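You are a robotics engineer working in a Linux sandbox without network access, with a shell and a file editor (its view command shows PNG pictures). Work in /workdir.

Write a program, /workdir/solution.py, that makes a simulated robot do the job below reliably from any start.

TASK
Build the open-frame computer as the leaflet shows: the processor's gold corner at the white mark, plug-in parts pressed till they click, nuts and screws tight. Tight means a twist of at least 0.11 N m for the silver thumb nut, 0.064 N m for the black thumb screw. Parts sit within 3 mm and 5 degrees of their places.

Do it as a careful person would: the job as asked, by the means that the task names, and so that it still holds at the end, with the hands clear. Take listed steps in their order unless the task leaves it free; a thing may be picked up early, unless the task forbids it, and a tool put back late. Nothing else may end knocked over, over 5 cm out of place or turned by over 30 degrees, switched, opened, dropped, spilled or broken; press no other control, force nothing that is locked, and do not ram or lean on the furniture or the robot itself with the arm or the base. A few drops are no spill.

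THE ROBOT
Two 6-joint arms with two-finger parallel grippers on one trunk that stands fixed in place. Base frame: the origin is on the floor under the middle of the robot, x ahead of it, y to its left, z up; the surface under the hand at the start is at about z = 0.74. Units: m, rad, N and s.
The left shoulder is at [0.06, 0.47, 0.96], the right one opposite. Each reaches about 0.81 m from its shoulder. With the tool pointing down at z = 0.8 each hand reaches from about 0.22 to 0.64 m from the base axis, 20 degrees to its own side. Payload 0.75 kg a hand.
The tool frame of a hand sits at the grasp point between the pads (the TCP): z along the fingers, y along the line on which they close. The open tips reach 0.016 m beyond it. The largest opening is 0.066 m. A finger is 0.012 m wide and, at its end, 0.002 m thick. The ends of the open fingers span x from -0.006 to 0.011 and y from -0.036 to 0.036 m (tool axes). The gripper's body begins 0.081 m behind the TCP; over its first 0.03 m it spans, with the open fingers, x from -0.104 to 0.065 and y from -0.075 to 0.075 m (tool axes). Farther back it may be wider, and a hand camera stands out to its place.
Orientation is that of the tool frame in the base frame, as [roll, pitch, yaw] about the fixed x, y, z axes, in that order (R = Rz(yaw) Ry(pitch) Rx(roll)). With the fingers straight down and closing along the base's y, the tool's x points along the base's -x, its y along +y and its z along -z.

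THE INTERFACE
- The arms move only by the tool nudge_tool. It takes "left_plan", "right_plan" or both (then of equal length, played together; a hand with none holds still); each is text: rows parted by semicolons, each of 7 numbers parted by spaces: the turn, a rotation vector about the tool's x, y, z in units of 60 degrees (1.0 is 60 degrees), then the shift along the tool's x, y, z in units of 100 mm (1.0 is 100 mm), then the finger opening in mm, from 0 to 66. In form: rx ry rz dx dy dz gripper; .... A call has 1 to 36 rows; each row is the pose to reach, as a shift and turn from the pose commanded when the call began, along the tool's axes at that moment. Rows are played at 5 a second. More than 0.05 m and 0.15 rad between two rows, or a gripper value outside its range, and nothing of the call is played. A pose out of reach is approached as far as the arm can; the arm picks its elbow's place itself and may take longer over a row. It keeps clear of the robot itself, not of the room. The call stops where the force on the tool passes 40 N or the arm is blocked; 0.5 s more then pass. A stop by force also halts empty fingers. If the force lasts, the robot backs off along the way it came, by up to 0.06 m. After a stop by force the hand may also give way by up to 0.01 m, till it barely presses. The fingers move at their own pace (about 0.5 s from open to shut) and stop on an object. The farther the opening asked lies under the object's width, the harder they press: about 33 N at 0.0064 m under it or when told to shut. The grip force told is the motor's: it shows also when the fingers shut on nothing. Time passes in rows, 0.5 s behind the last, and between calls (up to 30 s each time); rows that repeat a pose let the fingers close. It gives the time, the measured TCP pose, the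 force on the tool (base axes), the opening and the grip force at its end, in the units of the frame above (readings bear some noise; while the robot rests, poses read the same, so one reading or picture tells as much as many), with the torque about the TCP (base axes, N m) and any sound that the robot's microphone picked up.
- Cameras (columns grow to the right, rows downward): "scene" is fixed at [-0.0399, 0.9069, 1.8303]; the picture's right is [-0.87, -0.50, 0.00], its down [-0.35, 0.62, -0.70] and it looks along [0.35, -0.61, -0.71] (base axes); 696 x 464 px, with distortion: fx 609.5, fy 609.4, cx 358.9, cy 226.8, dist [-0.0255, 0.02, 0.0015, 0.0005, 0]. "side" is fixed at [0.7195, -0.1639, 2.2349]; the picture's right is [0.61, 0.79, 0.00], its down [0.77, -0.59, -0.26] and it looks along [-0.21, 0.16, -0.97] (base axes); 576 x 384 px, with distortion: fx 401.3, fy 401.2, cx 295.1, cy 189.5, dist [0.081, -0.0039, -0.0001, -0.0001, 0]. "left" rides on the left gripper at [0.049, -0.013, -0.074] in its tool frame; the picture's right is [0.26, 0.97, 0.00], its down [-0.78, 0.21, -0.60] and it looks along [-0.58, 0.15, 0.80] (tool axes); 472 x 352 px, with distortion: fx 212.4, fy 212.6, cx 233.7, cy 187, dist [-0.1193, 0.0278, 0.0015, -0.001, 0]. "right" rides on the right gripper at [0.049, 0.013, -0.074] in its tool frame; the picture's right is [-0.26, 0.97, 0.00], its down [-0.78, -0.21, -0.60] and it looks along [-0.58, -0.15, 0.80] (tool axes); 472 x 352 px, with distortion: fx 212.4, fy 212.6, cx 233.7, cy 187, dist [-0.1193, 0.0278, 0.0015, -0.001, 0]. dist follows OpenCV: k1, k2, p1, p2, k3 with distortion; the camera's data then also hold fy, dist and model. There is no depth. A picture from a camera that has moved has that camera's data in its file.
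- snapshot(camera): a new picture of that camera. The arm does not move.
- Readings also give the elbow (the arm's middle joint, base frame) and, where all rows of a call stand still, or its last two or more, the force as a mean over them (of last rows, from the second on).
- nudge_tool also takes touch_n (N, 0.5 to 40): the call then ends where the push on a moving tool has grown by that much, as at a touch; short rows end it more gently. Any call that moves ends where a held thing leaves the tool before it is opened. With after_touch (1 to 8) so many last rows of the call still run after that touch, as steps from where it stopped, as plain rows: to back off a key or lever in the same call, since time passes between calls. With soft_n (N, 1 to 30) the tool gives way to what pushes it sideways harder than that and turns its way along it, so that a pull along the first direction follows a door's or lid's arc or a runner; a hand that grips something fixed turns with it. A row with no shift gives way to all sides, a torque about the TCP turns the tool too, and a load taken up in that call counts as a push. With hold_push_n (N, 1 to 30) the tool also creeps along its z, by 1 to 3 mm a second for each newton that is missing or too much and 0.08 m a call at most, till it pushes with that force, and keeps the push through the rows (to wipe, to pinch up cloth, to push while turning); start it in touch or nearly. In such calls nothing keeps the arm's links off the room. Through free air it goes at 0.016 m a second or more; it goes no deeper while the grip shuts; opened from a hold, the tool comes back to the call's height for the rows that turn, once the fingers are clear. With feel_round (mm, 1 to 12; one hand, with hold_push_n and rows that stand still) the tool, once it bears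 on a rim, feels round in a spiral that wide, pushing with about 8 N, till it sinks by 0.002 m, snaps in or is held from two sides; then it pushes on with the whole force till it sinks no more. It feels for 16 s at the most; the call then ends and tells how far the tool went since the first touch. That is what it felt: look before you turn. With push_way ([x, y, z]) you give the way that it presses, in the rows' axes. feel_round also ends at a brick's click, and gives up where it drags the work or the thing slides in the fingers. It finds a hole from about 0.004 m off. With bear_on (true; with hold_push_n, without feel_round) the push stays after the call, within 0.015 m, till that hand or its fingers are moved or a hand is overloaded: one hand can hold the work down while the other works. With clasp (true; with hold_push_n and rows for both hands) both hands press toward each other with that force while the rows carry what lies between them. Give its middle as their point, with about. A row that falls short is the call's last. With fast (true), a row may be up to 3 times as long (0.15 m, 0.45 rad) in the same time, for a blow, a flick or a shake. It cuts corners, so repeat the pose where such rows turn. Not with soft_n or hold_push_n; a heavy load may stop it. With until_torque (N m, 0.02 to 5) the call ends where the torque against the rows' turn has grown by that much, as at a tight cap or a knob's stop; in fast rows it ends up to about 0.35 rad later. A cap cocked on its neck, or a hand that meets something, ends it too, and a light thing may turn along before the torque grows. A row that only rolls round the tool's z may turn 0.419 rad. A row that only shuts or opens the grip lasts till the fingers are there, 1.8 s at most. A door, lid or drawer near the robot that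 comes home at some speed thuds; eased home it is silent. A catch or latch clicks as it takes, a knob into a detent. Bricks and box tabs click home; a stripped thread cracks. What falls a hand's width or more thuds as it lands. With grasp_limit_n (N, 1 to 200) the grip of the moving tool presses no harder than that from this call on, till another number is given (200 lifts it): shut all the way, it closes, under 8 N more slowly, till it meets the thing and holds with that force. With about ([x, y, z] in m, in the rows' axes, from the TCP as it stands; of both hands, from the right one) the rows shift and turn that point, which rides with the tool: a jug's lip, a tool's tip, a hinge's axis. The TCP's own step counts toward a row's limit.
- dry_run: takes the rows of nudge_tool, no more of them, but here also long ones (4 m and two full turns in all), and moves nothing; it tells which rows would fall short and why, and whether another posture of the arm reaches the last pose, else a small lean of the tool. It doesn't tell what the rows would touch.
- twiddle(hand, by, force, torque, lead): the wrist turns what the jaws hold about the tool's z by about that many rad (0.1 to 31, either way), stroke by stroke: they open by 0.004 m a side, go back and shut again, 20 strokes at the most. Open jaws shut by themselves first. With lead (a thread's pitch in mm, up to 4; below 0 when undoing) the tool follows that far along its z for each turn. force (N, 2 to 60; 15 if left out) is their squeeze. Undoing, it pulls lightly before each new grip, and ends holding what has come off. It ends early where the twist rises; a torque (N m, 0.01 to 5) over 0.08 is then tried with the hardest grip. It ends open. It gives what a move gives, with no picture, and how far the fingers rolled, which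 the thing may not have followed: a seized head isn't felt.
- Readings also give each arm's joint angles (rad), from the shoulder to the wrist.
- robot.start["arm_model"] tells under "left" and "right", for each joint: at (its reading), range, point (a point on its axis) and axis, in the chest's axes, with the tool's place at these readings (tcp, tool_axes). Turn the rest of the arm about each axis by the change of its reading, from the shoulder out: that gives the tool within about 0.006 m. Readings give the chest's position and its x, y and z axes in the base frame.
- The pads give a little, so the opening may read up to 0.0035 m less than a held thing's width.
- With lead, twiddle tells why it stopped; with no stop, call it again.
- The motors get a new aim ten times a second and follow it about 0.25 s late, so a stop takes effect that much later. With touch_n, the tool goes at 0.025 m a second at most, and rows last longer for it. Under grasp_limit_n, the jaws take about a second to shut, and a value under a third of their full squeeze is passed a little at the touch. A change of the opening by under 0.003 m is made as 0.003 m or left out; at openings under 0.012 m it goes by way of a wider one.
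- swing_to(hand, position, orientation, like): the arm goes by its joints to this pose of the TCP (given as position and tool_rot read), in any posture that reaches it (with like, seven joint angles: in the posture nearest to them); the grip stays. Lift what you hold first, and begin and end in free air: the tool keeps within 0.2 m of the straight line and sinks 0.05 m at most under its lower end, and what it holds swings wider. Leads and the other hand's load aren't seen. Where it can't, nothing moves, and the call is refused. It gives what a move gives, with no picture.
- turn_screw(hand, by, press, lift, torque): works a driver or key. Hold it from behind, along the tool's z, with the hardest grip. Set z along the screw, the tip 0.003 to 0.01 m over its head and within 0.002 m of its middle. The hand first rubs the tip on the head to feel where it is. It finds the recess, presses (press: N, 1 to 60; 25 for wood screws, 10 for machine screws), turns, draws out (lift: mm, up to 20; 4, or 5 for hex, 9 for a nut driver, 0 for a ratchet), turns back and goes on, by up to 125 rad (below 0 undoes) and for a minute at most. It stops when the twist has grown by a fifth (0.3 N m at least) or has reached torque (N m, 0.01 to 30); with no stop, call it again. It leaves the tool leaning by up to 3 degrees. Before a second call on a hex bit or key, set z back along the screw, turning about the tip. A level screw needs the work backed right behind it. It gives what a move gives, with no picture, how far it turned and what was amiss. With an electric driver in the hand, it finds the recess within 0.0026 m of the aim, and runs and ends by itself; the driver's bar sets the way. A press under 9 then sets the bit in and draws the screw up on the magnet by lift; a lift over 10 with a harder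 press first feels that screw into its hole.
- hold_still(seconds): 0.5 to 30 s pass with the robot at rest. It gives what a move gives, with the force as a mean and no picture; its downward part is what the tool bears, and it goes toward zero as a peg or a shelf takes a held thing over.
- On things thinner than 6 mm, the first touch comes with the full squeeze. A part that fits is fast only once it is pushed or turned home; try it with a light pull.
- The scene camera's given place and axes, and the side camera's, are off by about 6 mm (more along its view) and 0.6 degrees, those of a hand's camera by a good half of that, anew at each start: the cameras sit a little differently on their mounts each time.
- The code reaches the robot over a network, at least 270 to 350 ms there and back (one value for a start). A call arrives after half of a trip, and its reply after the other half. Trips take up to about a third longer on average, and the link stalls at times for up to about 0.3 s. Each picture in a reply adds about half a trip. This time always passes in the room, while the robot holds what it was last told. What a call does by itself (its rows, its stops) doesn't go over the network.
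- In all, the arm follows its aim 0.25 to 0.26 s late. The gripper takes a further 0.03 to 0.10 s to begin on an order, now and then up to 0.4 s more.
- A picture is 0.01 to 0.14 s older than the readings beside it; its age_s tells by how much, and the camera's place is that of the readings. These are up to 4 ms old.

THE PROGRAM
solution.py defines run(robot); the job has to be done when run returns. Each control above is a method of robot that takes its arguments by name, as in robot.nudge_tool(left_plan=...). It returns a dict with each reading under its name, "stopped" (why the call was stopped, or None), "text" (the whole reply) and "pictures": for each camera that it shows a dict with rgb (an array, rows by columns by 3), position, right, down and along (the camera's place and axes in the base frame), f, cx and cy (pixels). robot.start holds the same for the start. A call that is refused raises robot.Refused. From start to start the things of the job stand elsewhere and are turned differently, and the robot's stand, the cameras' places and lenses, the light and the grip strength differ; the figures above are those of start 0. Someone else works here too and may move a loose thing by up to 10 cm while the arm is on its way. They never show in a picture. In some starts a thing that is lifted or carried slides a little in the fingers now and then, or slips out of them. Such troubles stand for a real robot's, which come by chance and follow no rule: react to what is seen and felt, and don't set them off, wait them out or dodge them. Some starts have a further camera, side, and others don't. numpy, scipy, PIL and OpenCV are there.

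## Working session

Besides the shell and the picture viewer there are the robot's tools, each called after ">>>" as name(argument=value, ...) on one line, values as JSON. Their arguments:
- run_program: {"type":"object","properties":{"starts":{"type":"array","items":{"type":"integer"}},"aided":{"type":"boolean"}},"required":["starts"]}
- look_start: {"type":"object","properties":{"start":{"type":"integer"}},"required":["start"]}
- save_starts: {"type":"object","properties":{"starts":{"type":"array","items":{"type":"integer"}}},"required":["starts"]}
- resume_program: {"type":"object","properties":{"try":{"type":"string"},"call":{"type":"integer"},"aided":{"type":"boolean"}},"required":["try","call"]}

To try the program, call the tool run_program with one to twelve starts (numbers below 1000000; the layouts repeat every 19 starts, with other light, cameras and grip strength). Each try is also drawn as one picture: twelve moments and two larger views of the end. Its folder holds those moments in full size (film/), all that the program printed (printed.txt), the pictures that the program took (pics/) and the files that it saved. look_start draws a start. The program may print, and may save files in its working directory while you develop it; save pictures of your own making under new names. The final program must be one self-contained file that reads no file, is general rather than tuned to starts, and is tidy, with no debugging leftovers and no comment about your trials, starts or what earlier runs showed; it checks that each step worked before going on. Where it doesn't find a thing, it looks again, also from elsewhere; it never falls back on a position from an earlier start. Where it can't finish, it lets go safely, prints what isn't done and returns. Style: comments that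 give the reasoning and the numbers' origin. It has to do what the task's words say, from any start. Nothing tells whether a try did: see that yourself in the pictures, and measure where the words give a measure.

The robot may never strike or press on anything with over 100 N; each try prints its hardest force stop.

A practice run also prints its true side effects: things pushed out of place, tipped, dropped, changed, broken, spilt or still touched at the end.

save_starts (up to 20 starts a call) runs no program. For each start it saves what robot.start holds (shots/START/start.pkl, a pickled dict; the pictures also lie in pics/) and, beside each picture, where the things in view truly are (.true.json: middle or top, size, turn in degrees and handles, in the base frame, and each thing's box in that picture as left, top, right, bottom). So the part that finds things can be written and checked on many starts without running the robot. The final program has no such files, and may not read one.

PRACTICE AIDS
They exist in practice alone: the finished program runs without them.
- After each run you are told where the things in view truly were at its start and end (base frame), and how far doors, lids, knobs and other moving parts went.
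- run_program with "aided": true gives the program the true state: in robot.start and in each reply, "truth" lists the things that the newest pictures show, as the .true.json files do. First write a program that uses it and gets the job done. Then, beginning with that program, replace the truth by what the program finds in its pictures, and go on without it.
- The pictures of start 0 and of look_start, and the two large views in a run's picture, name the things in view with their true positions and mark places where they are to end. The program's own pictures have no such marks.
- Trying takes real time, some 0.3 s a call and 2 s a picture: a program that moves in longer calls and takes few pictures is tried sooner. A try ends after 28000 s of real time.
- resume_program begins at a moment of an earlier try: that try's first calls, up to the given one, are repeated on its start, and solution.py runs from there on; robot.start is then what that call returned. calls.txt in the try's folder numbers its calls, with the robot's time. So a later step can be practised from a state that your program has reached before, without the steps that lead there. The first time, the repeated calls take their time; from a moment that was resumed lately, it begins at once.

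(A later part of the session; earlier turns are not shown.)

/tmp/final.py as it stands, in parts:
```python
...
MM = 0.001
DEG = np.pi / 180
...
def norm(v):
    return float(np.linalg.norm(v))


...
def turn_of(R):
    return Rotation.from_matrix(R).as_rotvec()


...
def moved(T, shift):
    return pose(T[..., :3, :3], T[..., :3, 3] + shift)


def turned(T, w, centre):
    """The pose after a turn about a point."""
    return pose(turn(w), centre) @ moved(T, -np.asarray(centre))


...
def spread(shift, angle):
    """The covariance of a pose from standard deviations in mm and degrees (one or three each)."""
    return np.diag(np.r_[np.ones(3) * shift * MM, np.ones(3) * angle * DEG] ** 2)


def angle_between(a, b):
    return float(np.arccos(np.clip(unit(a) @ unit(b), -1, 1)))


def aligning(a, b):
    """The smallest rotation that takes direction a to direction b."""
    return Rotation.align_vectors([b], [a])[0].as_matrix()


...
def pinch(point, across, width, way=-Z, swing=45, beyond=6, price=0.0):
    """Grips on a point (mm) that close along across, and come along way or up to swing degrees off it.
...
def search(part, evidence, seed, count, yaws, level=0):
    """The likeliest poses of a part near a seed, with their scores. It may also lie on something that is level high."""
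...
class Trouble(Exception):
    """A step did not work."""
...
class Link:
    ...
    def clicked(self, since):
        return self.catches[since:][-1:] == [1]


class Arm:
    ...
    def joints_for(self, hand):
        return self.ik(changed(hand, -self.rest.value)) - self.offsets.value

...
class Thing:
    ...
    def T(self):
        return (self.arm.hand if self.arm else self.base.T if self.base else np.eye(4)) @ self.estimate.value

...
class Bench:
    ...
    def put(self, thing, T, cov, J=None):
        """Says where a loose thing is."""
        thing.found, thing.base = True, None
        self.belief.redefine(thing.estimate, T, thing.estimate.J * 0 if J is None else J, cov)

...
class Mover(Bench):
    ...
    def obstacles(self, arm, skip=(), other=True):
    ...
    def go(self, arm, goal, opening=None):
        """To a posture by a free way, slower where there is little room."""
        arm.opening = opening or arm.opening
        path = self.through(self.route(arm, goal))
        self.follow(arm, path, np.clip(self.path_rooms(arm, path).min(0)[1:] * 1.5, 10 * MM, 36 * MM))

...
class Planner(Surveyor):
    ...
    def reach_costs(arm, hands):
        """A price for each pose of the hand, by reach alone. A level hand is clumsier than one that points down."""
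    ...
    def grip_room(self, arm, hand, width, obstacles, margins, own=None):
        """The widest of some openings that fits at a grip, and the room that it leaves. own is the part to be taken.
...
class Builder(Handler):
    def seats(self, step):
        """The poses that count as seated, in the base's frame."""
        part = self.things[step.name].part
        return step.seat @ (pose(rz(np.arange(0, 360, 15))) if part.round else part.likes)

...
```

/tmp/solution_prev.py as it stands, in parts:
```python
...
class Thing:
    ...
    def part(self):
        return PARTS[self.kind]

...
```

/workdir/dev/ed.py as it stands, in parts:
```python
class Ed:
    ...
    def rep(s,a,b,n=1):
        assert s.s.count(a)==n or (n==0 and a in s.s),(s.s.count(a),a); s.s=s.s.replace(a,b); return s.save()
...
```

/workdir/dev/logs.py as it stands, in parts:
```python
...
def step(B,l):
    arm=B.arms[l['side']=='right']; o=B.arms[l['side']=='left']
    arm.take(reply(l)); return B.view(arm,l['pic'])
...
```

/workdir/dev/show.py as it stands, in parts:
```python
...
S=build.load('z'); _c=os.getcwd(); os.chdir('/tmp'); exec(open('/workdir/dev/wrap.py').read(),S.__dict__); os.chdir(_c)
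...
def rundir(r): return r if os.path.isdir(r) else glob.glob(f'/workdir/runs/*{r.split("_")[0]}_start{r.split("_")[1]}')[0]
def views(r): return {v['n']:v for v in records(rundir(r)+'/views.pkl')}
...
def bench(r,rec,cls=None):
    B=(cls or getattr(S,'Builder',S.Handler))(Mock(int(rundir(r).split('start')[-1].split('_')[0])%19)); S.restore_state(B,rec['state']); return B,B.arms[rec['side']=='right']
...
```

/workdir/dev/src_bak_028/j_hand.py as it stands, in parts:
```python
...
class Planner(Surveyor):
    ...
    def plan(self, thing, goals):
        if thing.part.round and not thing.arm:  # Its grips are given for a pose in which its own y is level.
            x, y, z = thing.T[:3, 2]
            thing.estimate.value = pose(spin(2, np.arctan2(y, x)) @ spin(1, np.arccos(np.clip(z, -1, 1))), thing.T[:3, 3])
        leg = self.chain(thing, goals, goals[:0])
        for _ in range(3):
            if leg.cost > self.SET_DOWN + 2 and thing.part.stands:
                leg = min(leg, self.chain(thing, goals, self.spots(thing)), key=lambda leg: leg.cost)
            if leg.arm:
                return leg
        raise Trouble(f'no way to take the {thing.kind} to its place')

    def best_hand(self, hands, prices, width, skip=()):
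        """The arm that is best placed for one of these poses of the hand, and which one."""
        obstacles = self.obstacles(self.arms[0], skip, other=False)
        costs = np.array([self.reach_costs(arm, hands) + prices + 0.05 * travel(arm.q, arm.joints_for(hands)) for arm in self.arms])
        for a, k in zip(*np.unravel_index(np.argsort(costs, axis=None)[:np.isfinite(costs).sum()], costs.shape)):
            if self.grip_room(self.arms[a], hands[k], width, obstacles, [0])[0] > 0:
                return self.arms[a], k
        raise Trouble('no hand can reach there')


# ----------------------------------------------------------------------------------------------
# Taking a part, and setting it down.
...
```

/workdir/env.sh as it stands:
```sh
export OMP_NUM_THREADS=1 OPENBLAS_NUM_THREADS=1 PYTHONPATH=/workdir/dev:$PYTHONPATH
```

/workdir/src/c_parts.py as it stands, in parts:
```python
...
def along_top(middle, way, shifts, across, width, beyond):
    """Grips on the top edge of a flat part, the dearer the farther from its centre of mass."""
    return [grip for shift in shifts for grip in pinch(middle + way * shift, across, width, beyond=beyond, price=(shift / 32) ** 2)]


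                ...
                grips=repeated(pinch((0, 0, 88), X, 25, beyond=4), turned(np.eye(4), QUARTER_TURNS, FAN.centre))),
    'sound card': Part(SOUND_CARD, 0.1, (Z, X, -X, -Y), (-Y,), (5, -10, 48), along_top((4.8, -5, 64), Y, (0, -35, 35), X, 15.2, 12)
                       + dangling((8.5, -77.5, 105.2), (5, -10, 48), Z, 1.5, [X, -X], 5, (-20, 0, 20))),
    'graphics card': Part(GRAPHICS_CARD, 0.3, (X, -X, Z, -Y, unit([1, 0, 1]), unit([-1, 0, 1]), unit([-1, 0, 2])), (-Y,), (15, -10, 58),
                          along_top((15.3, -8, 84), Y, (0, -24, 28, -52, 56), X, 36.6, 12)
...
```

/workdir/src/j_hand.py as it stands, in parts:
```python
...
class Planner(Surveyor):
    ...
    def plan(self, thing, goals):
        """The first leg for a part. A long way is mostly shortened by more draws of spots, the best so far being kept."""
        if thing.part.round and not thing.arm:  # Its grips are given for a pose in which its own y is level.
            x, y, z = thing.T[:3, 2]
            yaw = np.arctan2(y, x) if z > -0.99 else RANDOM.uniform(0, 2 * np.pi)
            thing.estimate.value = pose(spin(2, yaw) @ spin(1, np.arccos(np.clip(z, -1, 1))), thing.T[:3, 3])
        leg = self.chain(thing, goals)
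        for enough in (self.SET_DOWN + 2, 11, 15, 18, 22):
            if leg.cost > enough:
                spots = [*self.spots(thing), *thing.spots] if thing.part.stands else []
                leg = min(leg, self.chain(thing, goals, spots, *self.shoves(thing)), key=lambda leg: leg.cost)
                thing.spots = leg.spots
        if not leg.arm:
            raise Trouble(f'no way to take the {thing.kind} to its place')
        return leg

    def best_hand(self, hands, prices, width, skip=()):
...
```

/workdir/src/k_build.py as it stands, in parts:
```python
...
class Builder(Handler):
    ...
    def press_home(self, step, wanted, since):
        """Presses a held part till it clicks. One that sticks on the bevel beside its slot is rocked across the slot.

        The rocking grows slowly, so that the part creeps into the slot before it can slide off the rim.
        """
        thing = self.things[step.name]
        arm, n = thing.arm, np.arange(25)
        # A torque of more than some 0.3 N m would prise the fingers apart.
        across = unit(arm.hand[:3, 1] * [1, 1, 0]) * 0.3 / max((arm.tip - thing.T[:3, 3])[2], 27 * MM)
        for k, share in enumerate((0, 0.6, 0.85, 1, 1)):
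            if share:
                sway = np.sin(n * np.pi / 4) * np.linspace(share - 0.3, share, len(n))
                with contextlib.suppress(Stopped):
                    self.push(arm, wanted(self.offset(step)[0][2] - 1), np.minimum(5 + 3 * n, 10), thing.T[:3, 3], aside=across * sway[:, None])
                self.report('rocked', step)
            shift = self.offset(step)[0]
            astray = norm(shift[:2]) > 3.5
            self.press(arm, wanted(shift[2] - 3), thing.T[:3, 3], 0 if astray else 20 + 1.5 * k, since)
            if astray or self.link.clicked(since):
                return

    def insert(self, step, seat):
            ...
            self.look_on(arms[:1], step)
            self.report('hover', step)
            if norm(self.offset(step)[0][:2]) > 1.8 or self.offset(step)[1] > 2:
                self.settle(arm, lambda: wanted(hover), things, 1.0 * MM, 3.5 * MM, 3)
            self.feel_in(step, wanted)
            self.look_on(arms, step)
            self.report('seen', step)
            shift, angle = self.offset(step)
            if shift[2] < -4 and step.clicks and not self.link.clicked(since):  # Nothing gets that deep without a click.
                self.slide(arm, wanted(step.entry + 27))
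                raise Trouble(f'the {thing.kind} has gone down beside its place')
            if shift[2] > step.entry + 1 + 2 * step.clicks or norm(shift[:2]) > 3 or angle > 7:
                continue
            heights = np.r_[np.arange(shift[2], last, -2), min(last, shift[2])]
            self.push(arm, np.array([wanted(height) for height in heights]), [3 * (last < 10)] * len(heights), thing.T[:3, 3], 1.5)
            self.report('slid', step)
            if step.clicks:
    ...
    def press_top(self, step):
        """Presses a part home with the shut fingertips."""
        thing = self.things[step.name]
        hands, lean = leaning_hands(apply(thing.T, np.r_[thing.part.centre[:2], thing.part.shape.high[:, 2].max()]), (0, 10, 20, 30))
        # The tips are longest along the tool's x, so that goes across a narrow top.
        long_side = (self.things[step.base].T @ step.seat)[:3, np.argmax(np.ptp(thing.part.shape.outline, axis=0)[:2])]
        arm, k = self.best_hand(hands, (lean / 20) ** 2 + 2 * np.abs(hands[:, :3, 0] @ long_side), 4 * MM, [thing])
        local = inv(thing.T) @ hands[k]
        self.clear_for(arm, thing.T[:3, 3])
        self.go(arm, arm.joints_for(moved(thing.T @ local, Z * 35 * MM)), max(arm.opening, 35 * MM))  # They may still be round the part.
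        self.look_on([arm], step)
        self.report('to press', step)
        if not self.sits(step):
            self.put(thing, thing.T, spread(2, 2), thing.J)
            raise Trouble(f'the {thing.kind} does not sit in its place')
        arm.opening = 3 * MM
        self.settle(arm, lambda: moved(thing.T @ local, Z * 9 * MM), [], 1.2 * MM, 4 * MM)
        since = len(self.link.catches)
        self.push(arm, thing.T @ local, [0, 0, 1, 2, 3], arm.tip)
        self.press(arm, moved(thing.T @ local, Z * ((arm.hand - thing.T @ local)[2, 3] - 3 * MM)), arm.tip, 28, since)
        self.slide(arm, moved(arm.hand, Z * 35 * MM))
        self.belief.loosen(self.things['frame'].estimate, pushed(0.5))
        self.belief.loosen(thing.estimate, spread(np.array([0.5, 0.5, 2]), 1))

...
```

View /tmp/a.png

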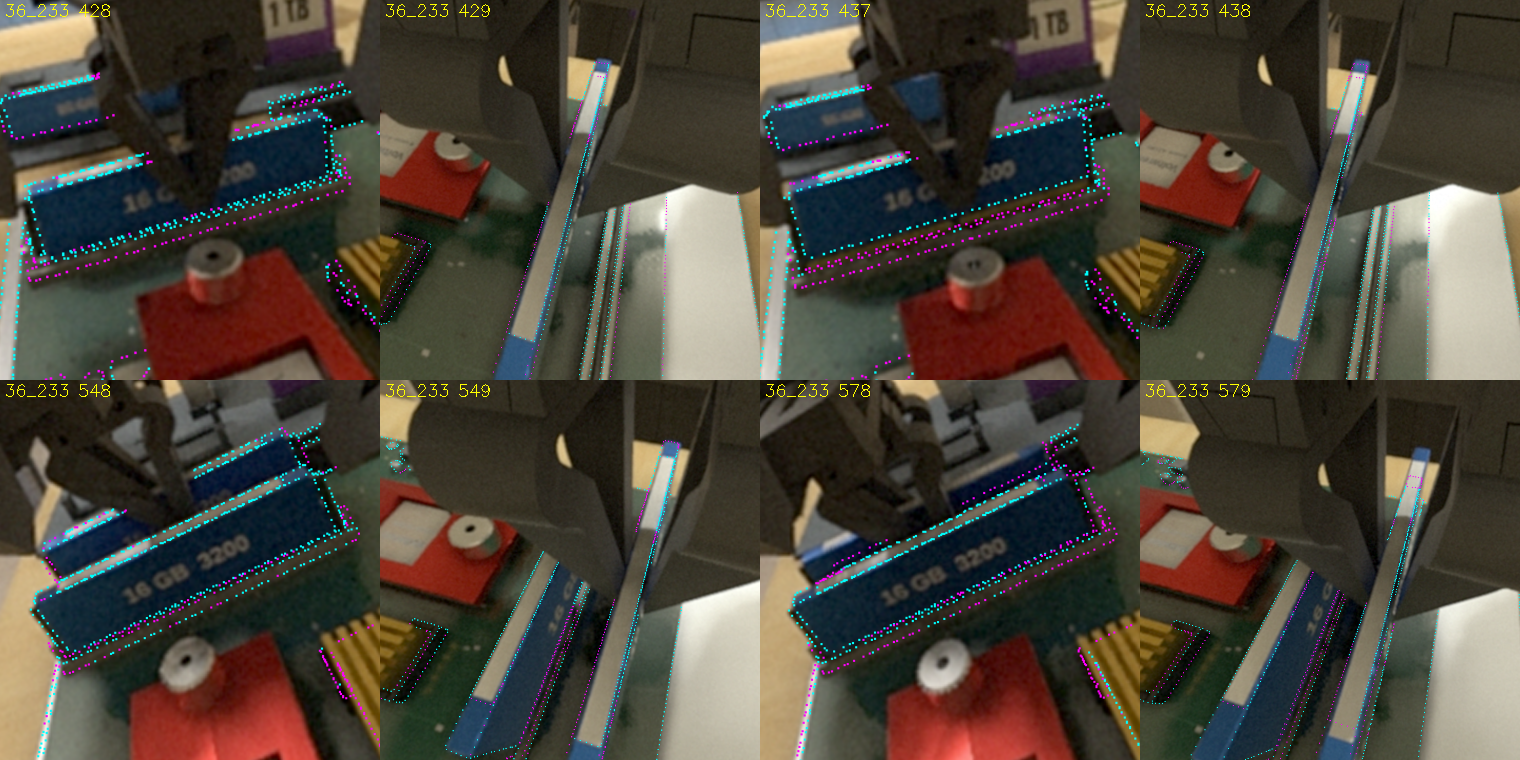

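```bash
cd /workdir; . ./env.sh; awk '$1>=816 && $1<=1060' runs/036_start233/log.txt | grep -v "settle\|fits\|ring\| press " | cut -c1-140 | head -90; sed -n 175,260p src/i_find.py
```

```text
816 2099 rocked [-1.5 0.4 -1] [0.164 0.023 0.005] [3.6 -5.5 14.9] 6.4
822 2117 rocked [-1.4 0.4 -1.2] [0.325 -0.205 -0.045] [-0.7 0.8 14.1] 6.4
828 2135 rocked [-1.5 0.3 -1.4] [0.316 -0.091 0.018] [4.1 -6.4 15.4] 6.4
835 2146 looked [[0.5 114.5] [0.3 348.4]]
835 2146 home? [-1.7 -0.8 -1.2] [0.6 2.1 0.6] [-1.5 2.9 -2.7] 6.4
837 2151 refit frame 0.108 219 0.279 [-1.8 3.5 -0.3]
839 2155 refit frame 0.277 466 0.281 [-0.078 0.244 0.111]
842 2161 refit frame 0.0855 377 0.352 [-1.3 3 0.5]
842 2161 TROUBLE memory 2 something is in the way of the hand
848 2171 swing 0.53@-7 0.50@-1 0.48@-2 0.54@-3 0.49@-7 0.53@-7
850 2175 LEG memory 2 left 2.49 True [0.12 0.08 -0.99] [0.167 0.084 -0.982] [0.349 0.015 0.76] [-0.001 -0.001 1] True 
855 2187 looked [[0.5 205] [0.3 270.1]]
855 2187 over [0.9 -0.7 40.6] [-0.6 -1.9 -0.1] [-4.1 8.1 -1.6] 6
859 2195 SHIFTS 0.494 [0.249 0.309 0.297 0.296]
862 2201 looked [[0.5 166.7]]
862 2201 hover [0.5 1.2 18.4] [1.2 0.3 0.1] [0 3 -1.6] 6
863 2204 down [1.1 0.7 5.4] [-0.108 -0.011 0.251] [-0.1 2 3.1] 6
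867 2214 looked [[0.5 118] [0.3 277.3]]
867 2214 seen [-1.1 0.7 5.4] [-0.249 -0.443 -0.417] [-5.9 10.6 3.2] 6
868 2218 slid [-1 -1.1 5.2] [-0.192 -0.163 -0.381] [-4.6 9.3 8.4] 6
873 2234 rocked [-0.7 0.1 4] [0.257 -0.098 -0.431] [1.1 -2.6 17.1] 6
878 2250 rocked [-0.9 1.5 2.3] [0.285 -0.086 -0.151] [-2.4 2.9 16.1] 6.1
883 2265 rocked [-0.9 1.4 2] [0.396 0.031 -0.184] [2.1 -4 18.1] 6.1
888 2281 rocked [-0.8 1.4 1.8] [0.103 -0.129 -0.29] [-2.8 4.7 17] 6
895 2292 SHIFTS 0.361 [0.123 0.134 0.126 0.25]
895 2292 looked [[0.5 111.6] [0.1 264.4]]
895 2292 home? [-2.6 1.7 2.1] [0.3 -3.6 -0.5] [-1.1 1.9 1.3] 6
897 2297 refit frame 0.198 209 0.25 [-0.5 1.3 0.4]
897 2297 SHIFTS 0.385 [0.139 0.158 0.16 0.255]
901 2306 refit frame 0.292 411 0.328 [0.3 15.2 -0.1]
901 2306 looked [[0.5 120.7]]
901 2306 hover [-3.1 3.6 7.1] [1.3 0.1 -0.2] [2.6 -4.5 -21.9] 6
903 2309 refit frame 0.164 201 0.154 [-2 2.1 0]
903 2309 SHIFTS 0.414 [0.343 0.382 0.179 0.352]
906 2315 SHIFTS 0.398 [0.116 0.163 0.207 0.195]
906 2315 TROUBLE memory 2 something is in the way of the hand
912 2325 swing 0.14@-36 0.46@-4 0.46@-7 0.48@-6 0.46@-7 0.46@-7
914 2329 LEG memory 2 left 2.95 True [0.122 0.004 -0.992] [-0.169 -0.08 -0.982] [0.35 0.017 0.76] [0.001 0.001 1] True 
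919 2347 SHIFTS 0.483 [0.431 0.444 0.47 0.367]
919 2347 looked [[0.4 188.5] [0.2 354]]
919 2347 over [-1.3 -0.2 41.2] [-4.8 4.7 -0.3] [-1.6 1.1 -2] 6.1
922 2352 looked [[0.5 165]]
922 2352 hover [-3.7 0.3 21.4] [-0.708 0.071 -0.403] [-4.2 6.7 0.8] 6
925 2360 down [-0.4 1.1 4.3] [-0.01 -0.059 -0.147] [-6.5 9.9 2.6] 6
927 2365 refit frame 0.272 402 0.302 [-1.8 -9.4 0.3]
928 2365 looked [[0.5 125.4] [0.4 346.2]]
928 2365 seen [-1.3 0.2 2.8] [-0.124 -0.2 -0.216] [-1 1.5 6.8] 6.1
929 2369 slid [-1.2 -0.1 2.7] [-0.015 0.02 0.131] [-8.7 12.2 8.2] 6.1
933 2382 rocked [-0.4 -1.5 0.9] [-0.515 -0.38 -0.075] [3.1 -5.8 16.4] 6
938 2398 rocked [-0.5 -1.4 0.7] [-0.336 -0.103 0.042] [-3.8 5 16.3] 6
943 2413 rocked [-0.4 -1.3 0.4] [-0.391 -0.334 0.035] [1.9 -4.2 18.3] 6
948 2429 rocked [-0.4 -1.4 0.1] [-0.21 -0.111 0.035] [2.6 -3.8 18.2] 6
954 2440 refit frame 0.0895 405 0.293 [-3.4 -11.4 -0.3]
955 2440 looked [[0.5 122.1] [0.4 378.8]]
955 2440 home? [-1.7 -2.1 0.6] [1 -0.6 0.1] [-7.3 8.3 1.6] 6
958 2447   * nudge_tool stopped in row 4 (left hand): the force on the tool passed its limit at 40 N (the readings are from after the stop);
958 2447 TROUBLE memory 2 stopped in row 4 (left hand): the force on the tool passed its limit at 40 N (the readings are from after the stop
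960 2450   * nudge_tool stopped in row 7 (left hand): the force on the tool passed its limit at 40 N (the readings are from after the stop);
963 2454 refit frame 0.104 317 0.374 [-5.5 9.6 -0.6]
963 2454 swing 0.49@3 0.47@1 0.45@-9 0.46@-9 0.45@-2 0.49@2
965 2458 LEG memory 2 left 1.47 True [-0.13 0.039 -0.991] [0.048 0.022 -0.999] [0.345 0.029 0.76] [-0.001 -0.001 1] True 
967 2465   * nudge_tool stopped in row 6 (left hand): the force on the tool passed its limit at 40 N (the readings are from after the stop);
967 2465 TROUBLE memory 2 stopped in row 6 (left hand): the force on the tool passed its limit at 40 N (the readings are from after the stop
969 2469   * nudge_tool stopped in row 7 (left hand): the force on the tool passed its limit at 40 N (the readings are from after the stop);
972 2472 refit frame 0.072 282 0.291 [-6 14.5 0.8]
972 2472 swing 0.56@2 0.56@2 0.56@-4 0.58@-16 0.55@-6 0.55@-3
974 2478 refit frame 0.279 583 0.506 [-0.5 13.4 -0.1]
974 2478 LEG memory 2 left 8.97 True [-0.19 0.144 -0.971] [0.32 0.029 -0.947] [0.335 0.044 0.76] [-0.001 -0.001 1] True 
979 2496 SHIFTS 0.429 [0.406 0.237 0.222 0.437]
980 2496 looked [[0.4 170.4] [0.3 397.9]]
980 2496 over [0.1 4 42] [-0.9 -9.4 -0.3] [-1.9 5.4 -2.5] 5.9
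987 2510 looked [[0.4 127.9]]
987 2510 hover [1.6 0.1 14.1] [0.2 -1.9 -0] [4.6 -6.5 -3] 6
988 2513 down [-0.5 -1 7.6] [-0.132 0.09 0.001] [0.4 0.1 3.9] 6
994 2532 looked [[0.5 113.4] [0.3 395.5]]
994 2532 seen [-1.9 2.1 4.7] [0.923 0.111 -0.121] [-1.9 1.1 7] 6
995 2536 slid [-1.7 1.9 4.6] [0.524 0.227 -0.062] [-5 7.1 11] 6
1000 2552 rocked [-1.2 1.9 4.5] [0.354 0.114 -0.095] [0.1 2.1 16.4] 6
1005 2568 rocked [-1.1 1.8 4.7] [0.474 -0.058 -0.318] [-3.3 4.8 17.4] 6
1010 2583 rocked [-0.7 1.6 4.6] [0.356 -0.174 -0.227] [0.4 -1.4 17.2] 6
1015 2599 rocked [-0.6 1.6 4.4] [0.352 -0.176 -0.12] [1.3 -2.9 16.8] 6
1022 2610 looked [[0.5 113.6] [0.3 396.1]]
1022 2610 home? [0.4 2.2 3.6] [0.249 -0.243 0.111] [3.3 -5.7 2] 6
1024 2614 refit frame 0.263 230 0.369 [-2 0.1 -0.4]
1027 2623   * nudge_tool stopped in row 8 (left hand): the force on the tool passed its limit at 40 N (the readings are from after the stop)
1027 2623 TROUBLE memory 2 stopped in row 8 (left hand): the force on the tool passed its limit at 40 N (the readings are from after the sto
1029 2626   * nudge_tool stopped in row 7 (left hand): the force on the tool passed its limit at 40 N (the readings are from after the stop)
1032 2630 refit frame 0.0441 326 0.165 [-7.9 12.7 1.1]
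1032 2630 swing 0.52@2 0.53@2 0.53@2 0.53@2 0.52@0 0.53@0
1034 2636 LEG memory 2 left 8.66 True [0.071 0.101 -0.992] [-0.077 -0.033 -0.997] [0.329 0.051 0.76] [0.001 0.001 1] True 
        raise Trouble('no place to look from')

    def seek(self, thing, region, views=()):
        """Finds a loose thing: from afar, then from near by and from other sides until one pose clearly wins."""
        thing.found, views, part = False, list(views), thing.part
        distance = np.clip(0.115 + 1.5 * part.shape.radius, 0, 0.27)
        low, high = np.array(region)
        spots = (low + (high - low) * share for share in itertools.cycle([(0.5, 0.5), (0.3, 0.8), (0.7, 0.2), (0.3, 0.2), (0.7, 0.8)]))
        for attempt in range(11):
            guesses, near = [], []
            if views:
                evidence = self.evidence(views[-4:])
                guesses = self.guesses(thing, evidence, seeds(part.shape, evidence, region, 3 if part.shape.radius > 0.03 else 5))
            if guesses:
                best = guesses[0]
                middle = apply(best.T, part.shape.centre)
                near = [view for view in views if hasattr(view, 'aim') and norm(view.aim - middle) < 0.02 + part.shape.radius / 2]
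                rival = max((g.merit for g in guesses if apart(part, g.T, best.T) > 0.45), default=0)
                self.note('seek', thing.name, attempt, best.merit, rival, len(near), middle, best.T[2, :3])
                if near and best.merit - rival > (0.12, 0.06, 0)[min(len(near), 3) - 1] and self.adopt(thing, best, self.GOOD - 0.02 * len(near)):
                    return
            if guesses and best.merit > 0.2 and len(near) < 3:
                # While the hand goes there, the guess stands in as an obstacle.
                self.put(thing, best.T, spread(5, 5))
                points = apply(best.T, part.cloud[::7])
                views.append(self.look(middle, distance, points=points[points[:, 2] > middle[2]], earlier=near, skip=thing))
                views[-1].aim, thing.found = middle, False
            else:
                views.append(self.look(np.r_[next(spots), TABLE], 0.27, (80, 65), earlier=views[-2:]))
        raise Trouble(f'the {thing.kind} was not found')

    def find_fixed(self, name, region, views, least):
        thing = self.things[name]
        for attempt in range(4):
            evidence = self.evidence(views[-4:])
            thing.part = as_sought(name, tuple(other for other in HOLDERS if self.things[other].found))
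            guesses = self.guesses(thing, evidence, seeds(thing.part.shape, evidence, region, 2), 5)
            thing.part = PARTS[name]
            if guesses and self.adopt(thing, guesses[0], least * 0.94 ** attempt):
                return
            views.append(self.look(np.r_[np.mean(region, 0), TABLE], 0.36, (70, 55), earlier=views[-2:]))
        raise Trouble(f'the {name} was not found')

    def check_trays(self):
        """A tray that the pictures no longer show in its place is sought anew. What stood in it has gone along."""
        for tray in (self.things[name] for name in FIXED[1:] if self.things[name].misfits >= 2):
            view = self.look(tray.centre, 0.33, (80, 70))
            if tray.misfits:
                inside = [thing for name, thing in self.things.items() if HOLDERS.get(name, [None])[0] == tray.name
                          and thing.found and norm(change(thing.T, self.in_holder(thing)[0])[:3]) < 15 * MM]
                for thing in (tray, *inside):
                    thing.found = False
                before = tray.T
                with contextlib.suppress(Trouble):
                    self.find_fixed(tray.name, region_round(tray.centre, 0.13), [view], 0.42)
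                self.note('TRAY', tray.found, change(before, tray.T) / np.repeat([MM, DEG], 3))
                tray.found, tray.misfits = True, 0
                for thing in inside:
                    self.put(thing, *self.in_holder(thing))
```

```bash
cd /workdir; . ./env.sh; cd dev; cat > /tmp/e1.py <<'EOF'
from ed import Ed
e=Ed('c_parts.py')
e.rep("""along_top((4.8, -5, 64), Y, (0, -35, 35), X, 15.2, 12)
""","""along_top((4.8, -5, 64), Y, (0, -35, 35), X, 15.2, 12)
                       + along_top((4.8, -45, 75), Y, (45, 51), X, 15.2, 6)  # Held so high, a far-leaning hand clears the frame's bar.
""")
e=Ed('j_hand.py')
e.rep("""        if not leg.arm:
            raise Trouble(f'no way to take the {thing.kind} to its place')
        return leg
""","""        if leg.arm:
            return leg
        if not (thing.arm or thing.part.round) and self.level(thing) > 10 * DEG:
            return self.plan(thing, goals)
        raise Trouble(f'no way to take the {thing.kind} to its place')

    def level(self, thing):
        \"\"\"An outline tells little of how a long part is rolled, so one that seems too steep to be taken is held to lie level.

        Gives the angle by which that changes the belief.
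        \"\"\"
        up = max((T[:3, :3] @ rest for T in thing.T @ thing.part.likes for rest in thing.part.rests), key=lambda up: up[2])
        self.put(thing, turned(thing.T, turn_of(aligning(up, Z)), thing.centre), spread(2, np.array([1, 1, 3])), thing.J)
        return angle_between(up, Z)
""")
e=Ed('k_build.py')
e.rep("astray = norm(shift[:2]) > 3.5\n","astray = norm(shift[:2]) > 3.5 or (shift[2] < -1 and share > 0)\n")
e.rep("""            if shift[2] < -4 and step.clicks""","""            if shift[2] < -3 and step.clicks""")
EOF
cat ed.py; python3 /tmp/e1.py; grep -n "class Part" -A14 ../src/c_parts.py; grep -h "rocked" ../runs/036_start2*/log.txt ../runs/035_start*/log.txt | awk '{gsub(/[\[\]]/,""); if ($6<-1) print}' | wc -l; for f in ../runs/036_start2*/log.txt ../runs/035_start*/log.txt; do awk -v f=$(basename $(dirname $f)) '/STEP/{st=$4" "$5} /heard/{h=$1} /rocked/{l=$0; gsub(/[\[\]]/,"",l); split(l,a," "); if (a[6]<-1) {pend=pend" "$1":"a[6]} } /TOOK|home\?/{ if(pend!="" && f!~/233/) print f, st, pend, "| last sound", h, "|", $1,$3; pend=""}' $f; done
```

```text
class Ed:
    def __init__(s,p): s.p=p if '/' in p else '/workdir/src/'+p; s.s=open(s.p).read()
    def rep(s,a,b,n=1):
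        assert s.s.count(a)==n or (n==0 and a in s.s),(s.s.count(a),a); s.s=s.s.replace(a,b); return s.save()
    def cut(s,a,b,new):
        i=s.s.index(a); j=s.s.index(b,i) if b else len(s.s); s.s=s.s[:i]+new+s.s[j:]; return s.save()
    def save(s): open(s.p,'w').write(s.s); return s
190:class Part:
191-    """A kind of thing.
192-
193-    rests are its own directions that may point up when it lies loose, stands those in which it
194-    may be set down to change the grip, and likes the turns that leave it as it was.
195-    """
196-
197-    def __init__(self, shape, mass=0.0, rests=(Z,), stands=(Z,), centre=None, grips=(), likes=(), round=False):
198-        self.shape, self.mass, self.loose, self.round = shape, mass, mass > 0, round
199-        self.rests, self.stands, self.grips = np.array(rests), stands, grips
200-        self.centre = shape.centre if centre is None else np.array(centre) * MM
201-        self.likes = np.array([np.eye(4), *(turned(np.eye(4), w, shape.centre) for w in likes)])
202-
203-    @functools.cached_property
204-    def cloud(self):
66
036_start229 memory 1  395:-1.8 | last sound 346 | 399 home?
036_start229 memory 1  421:-1.5 426:-3.9 | last sound 346 | 430 home?
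036_start229 memory 2  504:-3.1 | last sound 504 | 508 TOOK
036_start229 sound card  681:-1.9 686:-2.7 691:-3.8 | last sound 600 | 695 home?
036_start229 sound card  720:-2.7 725:-3.4 731:-4.6 737:-5.6 | last sound 600 | 744 home?
036_start229 sound card  761:-1.5 | last sound 761 | 765 TOOK
036_start230 graphics card  706:-1.3 | last sound 706 | 710 TOOK
036_start236 memory 1  402:-5.6 | last sound 402 | 406 TOOK
036_start237 cooler   552:-4.2 | last sound 447 | 556 home?
036_start238 memory 2  446:-3.2 | last sound 446 | 450 TOOK
036_start240 memory 1  373:-2.1 | last sound 373 | 377 TOOK
036_start240 memory 2  413:-1.1 | last sound 413 | 417 TOOK
036_start242 memory 2  401:-4.3 | last sound 401 | 405 TOOK
036_start243 memory 2  429:-3.5 | last sound 429 | 433 TOOK
036_start245 memory 1  356:-2.4 | last sound 357 | 360 TOOK
036_start245 memory 2  399:-5.1 | last sound 399 | 403 TOOK
036_start246 memory 2  408:-1.4 | last sound 408 | 412 TOOK
035_start212 memory 1  390:-2.9 | last sound 390 | 395 TOOK
035_start215 memory 1  403:-2.5 408:-4.3 | last sound 361 | 412 home?
035_start215 memory 1  430:-2.3 | last sound 361 | 434 home?
035_start215 memory 1  449:-2.1 454:-3.5 | last sound 361 | 458 home?
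035_start215 memory 1  485:-1.3 | last sound 485 | 490 TOOK
035_start215 memory 2  525:-1.5 | last sound 525 | 530 TOOK
035_start216 memory 1  456:-3.5 | last sound 418 | 460 home?
035_start216 memory 1  497:-2.2 | last sound 418 | 501 home?
035_start216 memory 1  519:-2.2 | last sound 418 | 523 home?
035_start216 sound card  843:-1.2 849:-2.3 855:-2.9 | last sound 718 | 859 home?
035_start217 memory 1  414:-1.5 | last sound 416 | 420 TOOK
035_start217 sound card  592:-1.4 | last sound 485 | 596 home?
035_start217 sound card  615:-1.2 621:-1.8 627:-2.9 633:-3.8 | last sound 485 | 641 home?
035_start218 sound card  735:-1.3 741:-2.2 747:-2.8 | last sound 479 | 754 home?
035_start220 memory 2  412:-1.8 | last sound 412 | 417 TOOK
035_start221 memory 1  389:-1.9 | last sound 389 | 394 TOOK
035_start221 memory 2  431:-1.5 | last sound 433 | 437 TOOK
035_start222 memory 1  392:-1.5 | last sound 392 | 397 TOOK
035_start222 memory 2  434:-2.6 | last sound 434 | 439 TOOK
035_start224 memory 1  403:-1.2 408:-2.9 413:-7.4 | last sound 413 | 418 TOOK
035_start225 memory 1  404:-5.5 | last sound 406 | 410 TOOK
035_start226 graphics card  708:-2.8 | last sound 645 | 712 home?
035_start226 graphics card  772:-3.2 | last sound 645 | 776 home?
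```

```bash
cd /workdir; . ./env.sh; cd dev; cat > /tmp/e1.py <<'EOF'
from ed import Ed
e=Ed('k_build.py')
e.rep("astray = norm(shift[:2]) > 3.5 or (shift[2] < -1 and share > 0)\n","astray = norm(shift[:2]) > 3.5\n")
e.rep("""            if astray or self.link.clicked(since):
                return
""","""            if astray or shift[2] < -1 or self.link.clicked(since):  # Past the seat's depth more rocking would only wedge it.
                return
""")
e.rep("""        self.go(arm, arm.joints_for(moved(thing.T @ local, Z * 35 * MM)), max(arm.opening, 35 * MM))  # They may still be round the part.
""","""        # The fingers stay open on the way, since they may start out on both sides of the part.
        self.go(arm, arm.joints_for(moved(thing.T @ local, Z * 35 * MM)), max(arm.opening, 35 * MM))
""")
EOF
python3 /tmp/e1.py; (timeout 250 python3 why2.py 36_243 574 "sound card" 1 | tail -2 &  timeout 280 python3 why2.py 36_228 378 "heat shield" 1 | tail -2; wait)
```

```text
13.195621 right True [0. 0. 0.] [ 0.56 -0.01  0.76]
12.832542181015015
2.0458584 left True [0. 0. 0.] [ 0.41 -0.01  0.76]
116.13052988052368
```

```bash
cd /workdir; . ./env.sh; cd dev; cat final.py; python3 final.py; head -60 /tmp/final.py; cat ../src/z_run.txt
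```

```text
"""final.py [log]: the program without the notes; with log, they are kept and written to log.txt (no file is read)"""
import ast,glob,sys,re
src=''.join(open(f).read() for f in sorted(glob.glob('/workdir/src/*.py')))+open('/workdir/src/z_run.txt').read()
if len(sys.argv)>1:
    w=open('/workdir/dev/wrap.py').read()
    tap=w[w.index('def fmt('):w.index('def restore_state')]
    src=src.replace('builder, left = Builder(robot), list(STEPS)','builder, left = logged(robot), list(STEPS)')+'\n\nimport pickle, time, traceback\n'+tap+'''
def logged(robot):
    tap = Tap(robot); views = open('views.pkl', 'wb'); t0 = time.time()
    class Dev(Builder):
        def note(s, *w): tap.say(*w)
        def view(s, arm, picture=None):
            picture = picture or s.link.call('snapshot', camera=arm.side)['pictures'][arm.side]
            pickle.dump(dict(n=tap.n, side=arm.side, pic=picture, state=snapshot_state(s)), views); views.flush()
            return super().view(arm, picture)
        def install(s, step):
            t1 = tap.t; tap.say('STEP', step.name)
            try: super().install(step)
            except Exception: tap.say('FAILED', step.name, traceback.format_exc()[-500:]); raise
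            tap.say('TOOK', step.name, tap.t - t1, 'real', time.time() - t0, 'cpu', time.process_time())
    return Dev(tap)
'''
else:
    lines=src.split('\n'); drop=set()
    for n in ast.walk(ast.parse(src)):
        if isinstance(n,ast.FunctionDef) and n.name in('note','report'): drop|=set(range(n.lineno-1,n.end_lineno+1))
        if isinstance(n,ast.Expr) and isinstance(n.value,ast.Call) and getattr(n.value.func,'attr','') in('note','report'): drop|=set(range(n.lineno-1,n.end_lineno))
    src='\n'.join(l for k,l in enumerate(lines) if k not in drop)
    for a,b in eval(open('/workdir/dev/tidy.txt').read()):
        assert src.count(a)==1,a; src=src.replace(a,b)
    tree=ast.parse(src)
    for f in ast.walk(tree):
        if isinstance(f,ast.FunctionDef):
            names=[n for n in ast.walk(f) if isinstance(n,ast.Name)]
            for v in {n.id for n in names if isinstance(n.ctx,ast.Store)}-{n.id for n in names if isinstance(n.ctx,ast.Load)}-{'_'}: print('unused',f.name,v)
            for v in {a.arg for a in f.args.args}-{n.id for n in names}-{'self','cls'}: print('unused arg',f.name,v)
    words=re.findall(r'\w+',src)
    for n in ast.walk(tree):
        for name in ([n.name] if isinstance(n,(ast.FunctionDef,ast.ClassDef)) else [n.id] if isinstance(n,ast.Name) and isinstance(n.ctx,ast.Store) else [n.attr] if isinstance(n,ast.Attribute) and isinstance(n.ctx,ast.Store) else [n.asname or n.name] if isinstance(n,ast.alias) else []):
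            if words.count(name)==1 and not name.startswith('__'): print('used once',name)
out='/workdir/solution.py' if 'dry' not in sys.argv[0:1] else ''
open('/tmp/final.py' if len(sys.argv)==1 else '/workdir/solution.py','w').write(src); compile(src,'s','exec'); print(src.count('\n'),'lines, longest',max(map(len,src.split('\n'))))
unused seek attempt
unused check_trays before
unused settle view
unused shove before
used once rx
used once run
used once edge_solid
used once edge_ends
used once edge_share
2884 lines, longest 146
import collections
import contextlib
import functools
import itertools
import re

import cv2
import numpy as np
from scipy.ndimage import gaussian_filter1d, grey_dilation, map_coordinates
from scipy.spatial import ConvexHull
from scipy.spatial.transform import Rotation

MM = 0.001
DEG = np.pi / 180
X, Y, Z = np.eye(3)
RANDOM = np.random.default_rng(0)
TABLE = 0.74


# ----------------------------------------------------------------------------------------------
# Poses: 4 x 4 matrices in metres. A small change of a pose is six numbers, a shift and a
# rotation vector, both in the parent's axes and about the pose's own origin.
# ----------------------------------------------------------------------------------------------

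def norm(v):
    return float(np.linalg.norm(v))


def unit(v):
    return np.asarray(v, float) / norm(v)


def turn(w):
    return Rotation.from_rotvec(np.array(w, float)).as_matrix()


def turn_of(R):
    return Rotation.from_matrix(R).as_rotvec()


def spin(axis, angle):
    """Rotation matrices about a coordinate axis, for one angle or an array of them."""
    R = np.zeros(np.shape(angle) + (3, 3))
    i, j = (axis + 1) % 3, (axis + 2) % 3
    R[..., axis, axis] = 1
    R[..., i, i] = R[..., j, j] = np.cos(angle)
    R[..., j, i], R[..., i, j] = np.sin(angle), -np.sin(angle)
    return R


def rx(degrees):
    return spin(0, degrees * DEG)


def ry(degrees):
    return spin(1, degrees * DEG)


def rz(degrees):
    return spin(2, degrees * DEG)


def run(robot):
    builder, left = Builder(robot), list(STEPS)
    try:
        builder.survey()
        while left:
            builder.install(left[0])
            left.pop(0)
        builder.check_catches()
        print('The computer is built.')
    except Trouble as trouble:
        print(f'Not finished: {trouble}.' + (' Not fitted: ' + ', '.join(step.name for step in left) + '.') * bool(left))
    finally:
        builder.finish()
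```

```bash
cd /workdir; . ./env.sh; cd dev; cat > why4.py <<'EOF'
from show import *
for r,c in (('36_243',574),('35_224',575)):
  try: V=views(r)
  except Exception as e: print(e); continue
  if r=='35_224':
    c=int([l for l in open(rundir(r)+'/log.txt') if 'STEP sound' in l][0].split()[0])+8
  n=min(V,key=lambda k:abs(k-c)); B,_=bench(r,V[n]); th=B.things['sound card']
  st=[s for s in S.STEPS if s.name==th.name][0]; goal=(B.things[st.base].T@B.seats(st))[0]; arm=B.arms[1]; obs=B.obstacles(arm,[th],other=False); print(r,goal[:3,3]*1e3)
  for z,b in ((75,6),(77,6),(77,4)):
   for y in (-6,0,4,8,12):
    row=[]
    for k,g in enumerate(S.pinch((4.8,y,z),S.X,15.2,swing=52.5,beyond=b)):
        h=goal@g.hand
        c=B.reach_costs(arm,h[None])[0]
        if h[1,2]<0.2 or not np.isfinite(c): continue
        room=min(B.grip_room(arm,h,g.width,obs,[m])[0] for m in (0,4))
        row.append('%2.0f/%d c%.1f r%.1f'%(np.degrees(np.arcsin(h[1,2])),k%2,c,room*1e3))
    print(z,b,y,' | '.join(row))
EOF
timeout 100 python3 why4.py; grep -n "edge_solid\|edge_ends\|edge_share" -B3 -A3 /tmp/final.py; grep -n "rx(" ../src/*.py ../src/*.txt
```

```text
36_243 [556.44  -5.5  759.06]
75 6 -6 45/0 c1.4 r-2.5 | 45/1 c1.4 r-5.0 | 52/0 c1.1 r-9.0 | 52/1 c1.1 r-8.2
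75 6 0 45/0 c1.6 r-0.5 | 45/1 c1.6 r-5.0 | 52/0 c1.2 r-7.0 | 52/1 c1.2 r-7.6
75 6 4 45/0 c1.8 r1.1 | 45/1 c1.8 r-5.0 | 52/0 c1.3 r-4.5 | 52/1 c1.3 r-7.5
75 6 8 52/0 c1.3 r-4.1 | 52/1 c1.3 r-8.1
75 6 12 52/0 c1.4 r-3.7 | 52/1 c1.4 r-8.7
77 6 -6 45/0 c1.4 r-1.9 | 45/1 c1.4 r-4.0 | 52/0 c1.1 r-7.4 | 52/1 c1.1 r-7.9
77 6 0 45/0 c1.6 r1.3 | 45/1 c1.6 r-3.0 | 52/0 c1.2 r-5.9 | 52/1 c1.2 r-7.4
77 6 4 45/0 c1.8 r2.6 | 45/1 c1.8 r-3.0 | 52/0 c1.2 r-3.3 | 52/1 c1.2 r-8.4
77 6 8 52/0 c1.3 r-2.2 | 52/1 c1.3 r-8.4
77 6 12 52/0 c1.4 r-1.7 | 52/1 c1.4 r-9.5
77 4 -6 45/0 c1.4 r-1.7 | 45/1 c1.4 r-5.1 | 52/0 c1.0 r-7.0 | 52/1 c1.0 r-8.8
77 4 0 45/0 c1.6 r2.1 | 45/1 c1.6 r-1.6 | 52/0 c1.1 r-6.2 | 52/1 c1.1 r-7.9
77 4 4 45/0 c1.7 r2.8 | 45/1 c1.7 r-1.6 | 52/0 c1.2 r-4.3 | 52/1 c1.2 r-8.9
77 4 8 52/0 c1.3 r-1.3 | 52/1 c1.3 r-9.2
77 4 12 52/0 c1.4 r-0.9 | 52/1 c1.4 r-9.2
35_224 [556.96  -5.76 759.27]
75 6 -6 45/0 c1.4 r-2.5 | 45/1 c1.4 r-5.0 | 53/0 c1.1 r-9.0 | 53/1 c1.1 r-8.2
75 6 0 45/0 c1.7 r-0.5 | 45/1 c1.6 r-5.0 | 53/0 c1.2 r-7.0 | 53/1 c1.2 r-7.6
75 6 4 45/0 c1.8 r1.1 | 45/1 c1.8 r-5.0 | 53/0 c1.3 r-4.5 | 53/1 c1.3 r-7.5
75 6 8 53/0 c1.4 r-4.1 | 53/1 c1.4 r-8.1
75 6 12 53/0 c1.5 r-3.7 | 53/1 c1.5 r-8.7
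77 6 -6 45/0 c1.4 r-1.9 | 45/1 c1.4 r-4.0 | 53/0 c1.1 r-7.4 | 53/1 c1.1 r-7.9
77 6 0 45/0 c1.7 r1.3 | 45/1 c1.6 r-3.0 | 53/0 c1.2 r-5.9 | 53/1 c1.2 r-7.4
77 6 4 45/0 c1.8 r2.6 | 45/1 c1.8 r-3.0 | 53/0 c1.3 r-3.3 | 53/1 c1.3 r-8.4
77 6 8 53/0 c1.4 r-2.2 | 53/1 c1.4 r-8.4
77 6 12 53/0 c1.5 r-1.7 | 53/1 c1.5 r-9.5
77 4 -6 45/0 c1.4 r-1.7 | 45/1 c1.4 r-5.1 | 53/0 c1.1 r-7.0 | 53/1 c1.1 r-8.8
77 4 0 45/0 c1.6 r2.1 | 45/1 c1.6 r-1.6 | 53/0 c1.2 r-6.2 | 53/1 c1.2 r-7.9
77 4 4 45/0 c1.8 r2.8 | 45/1 c1.8 r-1.6 | 53/0 c1.2 r-4.3 | 53/1 c1.2 r-8.9
77 4 8 53/0 c1.3 r-1.3 | 53/1 c1.3 r-9.2
77 4 12 53/0 c1.4 r-0.9 | 53/1 c1.4 r-9.2
206-        point = self.points[ends[e, 0]] + along[e] * share[:, None]
207-        bare = self.distance(point, MM) > -0.05 * MM
208-        e = e[bare]
209:        self.edge_ends, self.edge_share, self.edge_point = ends[e], share[bare], point[bare]
210-        self.edge_step = (along / count[:, None])[e]
211-        self.edge_faces = edges[e, 3:].reshape(-1, 2, 3)
212:        self.edge_solid = edges[e, 2].astype(int)
213-        self.edge_rank = np.arange(len(e)) * 0.618034 % 1
214-
215-    def surface(self, count):
../src/a_geom.py:51:def rx(degrees):
```

```bash
cd /workdir; . ./env.sh; cd dev; python3 - <<'EOF'
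import tokenize,io,ast,re
s=open('/tmp/final.py').read()
out=[]
for t in tokenize.generate_tokens(io.StringIO(s).readline):
    if t.type==tokenize.COMMENT or (t.type==tokenize.STRING and t.string.startswith('"""')):
        if re.search(r'trial|start\b|starts|earlier|run\b|runs|tries|tried|found that|was seen|layout|practice|debug|TODO|truth|measured',t.string): out.append((t.start[0],t.string[:200]))
for o in out: print(o)
L=s.split('\n')
for k in range(1,len(L)-1):
    if L[k]=='' and L[k-1].rstrip().endswith(':') and L[k-1].startswith(' '): print('blank after colon',k)
    if L[k]=='' and L[k-1]=='' and L[k+1].startswith(' '): print('two blanks in class',k)
    if L[k]==L[k-1]==L[k+1]=='': print('three blanks',k)
print([ (k+1,len(l)) for k,l in enumerate(L) if len(l)>140])
print(re.findall(r'.*print\(.*',s))
EOF
```

```text
(296, "# Materials, as measured in the hands' pictures on faces that look up: log brightness, redness and")
(313, '# The things. Sizes (mm) are measured from close pictures. Each is drawn as it stands in the')
(426, '# What the robot itself keeps a hand out of, going by its readings. It is mapped with dry runs; 8 mm are added for a wobble.')
(748, '"""Random changes within the prior and the edges\' search range; the best are starts for polishing."""')
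(997, "# From robot.start['arm_model']: the upper arm is 0.3 m long with a 0.0595 m crank, the forearm")
(1246, '"""A part may be farther off than a fit reaches, so it is tried at these shifts. The best fit is taken if it beats least."""')
(1676, '"""Looks at a place with the hand that is better placed, and from another side than in the earlier views."""')
(1749, '# the bare table or tray, and then every way that they can lie is tried in close pictures.')
(1860, '# What runs on for 40 mm along some line is an edge or a cable.')
(1891, '"""Looks closely at a place, from above and then from the sides, until one way of lying clearly wins.\n\n        A part that has just been put there with this axis gets a head start for that way of lyin')
(2616, '# A part that is in but has not clicked is left to the fingertips only after more tries; a memory module might fall over.')
(2667, '# The fingers stay open on the way, since they may start out on both sides of the part.')
[(1706, 146), (1904, 142), (2025, 143), (2117, 142), (2136, 143), (2356, 146), (2589, 144), (2757, 144), (2760, 142)]
["                print(f'{step.name}: {trouble}; trying again')", "        print('The computer is built.')", "        print(f'Not finished: {trouble}.' + (' Not fitted: ' + ', '.join(step.name for step in left) + '.') * bool(left))"]
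```

```bash
cd /workdir; . ./env.sh; cd dev; cat > /tmp/e1.py <<'EOF'
from ed import Ed
e=Ed('c_parts.py')
e.rep("""                       + along_top((4.8, -45, 75), Y, (45, 51), X, 15.2, 6)  # Held so high, a far-leaning hand clears the frame's bar.
""","""                       # Held this high, the card can also be set in by a hand that has to lean far out over the frame's bar.
                       + [grip for y in (0, 3) for grip in pinch((4.8, y, 76.5), X, 15.2, price=2.5)]
""")
EOF
python3 /tmp/e1.py; python3 final.py >/dev/null; awk 'length>140 {print FILENAME": "FNR": "$0}' /tmp/final.py; sed -n 196,214p /tmp/final.py; grep -n "before" /tmp/final.py | head -30; grep -n "view, seen" /tmp/final.py; grep -n "attempt in range(11)" /tmp/final.py; sed -n 424,428p /tmp/final.py
```

```text
/tmp/final.py: 1707:                 if near and best.merit - rival > (0.12, 0.06, 0)[min(len(near), 3) - 1] and self.adopt(thing, best, self.GOOD - 0.02 * len(near)):
/tmp/final.py: 1905:             if best.score < self.SMALL_GOOD[thing.kind] - 0.1 / len(evidence) - self.leniency(thing) or place[0] < self.table_edge() - 2 * MM:
/tmp/final.py: 2026:         for name, region, arm, least in (('leaflet', ((0.6, -0.5), (0.9, 0.1)), right, 0.8), ('cloth', ((0.6, -0.1), (0.95, 0.5)), left, 0.2)):
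/tmp/final.py: 2118:             grips = [grip._replace(shove=-up) for grip in repeated(pinch((0, 0, 0), X, 9, swing=30, beyond=0, price=7), inv(T) @ top @ leans)]
/tmp/final.py: 2137:         rooms = np.array([(shape.gap(apply(inv(poses), walls[near])) - 0.08 * heights[rims][near]).min(1, initial=15 * MM) for poses in paths])
/tmp/final.py: 2357:         """The pads give, so the opening reads 1 to 3.5 mm less than what they hold. A tab that lies aslant reads more, as does a screw's neck."""
/tmp/final.py: 2590:                     self.push(arm, wanted(self.offset(step)[0][2] - 1), np.minimum(5 + 3 * n, 10), thing.T[:3, 3], aside=across * sway[:, None])
/tmp/final.py: 2758:                 views.append(self.look(thing.centre, min(0.115 + 1.5 * thing.part.shape.radius, 0.27), (60, 45, 75), earlier=views, skip=thing))
/tmp/final.py: 2761:             guesses = [self.weigh(thing, evidence, T, spread(2 + 0.03 * thing.part.shape.radius / MM, 4), lying=T is poses[0]) for T in poses]
        self.sample_edges(np.array(edges))

    def sample_edges(self, edges, step=1.5 * MM):
        """Points along the edges; the golden-ratio rank thins them evenly at any viewing distance."""
        ends = edges[:, :2].astype(int)
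        along = self.points[ends[:, 1]] - self.points[ends[:, 0]]
        length = np.linalg.norm(along, axis=1)
        count = np.clip(np.round(length / step), 1, 200).astype(int)
        e = np.repeat(np.arange(len(edges)), count)
        share = np.concatenate([(np.arange(n) + 0.5) / n for n in count])
        point = self.points[ends[e, 0]] + along[e] * share[:, None]
        bare = self.distance(point, MM) > -0.05 * MM
        e = e[bare]
        self.edge_ends, self.edge_share, self.edge_point = ends[e], share[bare], point[bare]
        self.edge_step = (along / count[:, None])[e]
        self.edge_faces = edges[e, 3:].reshape(-1, 2, 3)
        self.edge_solid = edges[e, 2].astype(int)
        self.edge_rank = np.arange(len(e)) * 0.618034 % 1

852:    """The first few poses that differ clearly from those before them."""
1094:        before, self.reply = self.fk(self.q), reply
1096:        step = change(before, self.reading())
1124:        before = self.command
1125:        self.command = changed(before, share * change(before, self.fk(self.q - self.sag(self.q))))
1126:        return self.command @ inv(before)
1248:        before, results = self.belief.saved(), []
1254:            self.belief.restore(before)
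1276:        before, results = self.belief.saved(), []
1283:            self.belief.restore(before)
1610:        before, shape = self.belief.saved(), thing.part.shape
1618:        self.belief.restore(before)
1655:            before = self.belief.saved()
1662:                self.belief.restore(before)
1740:                before = tray.T
2334:        before, local = arm.hand, inv(arm.hand) @ thing.T
2531:        """Whether a part is in its place, or as far in as it gets before it is pressed or turned."""
2580:        The rocking grows slowly, so that the part creeps into the slot before it can slide off the rim.
2733:                # A little more, for a margin: the pads slip before they can harm the thread.
2267:                view, seen = self.glance(arm, *things), arm.hand[:3, 3]
1697:        for attempt in range(11):
STAND = Shape(box('hand', (-50, 183), 640, (769, 836))
              + mirrored(rod('hand', (60, 470), 110, (832, 850)) + rod('hand', (60, 470), 65, (850, 990)), 1))
# What the robot itself keeps a hand out of, going by its readings. It is mapped with dry runs; 8 mm are added for a wobble.
KEEP_OFF = Shape(box('hand', (-50, 184), 640, (769, 836))
                 + mirrored(rod('hand', (60, 470), 116, (832, 915), end_radius=90) + rod('hand', (60, 470), 90, (915, 1000)), 1))
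```

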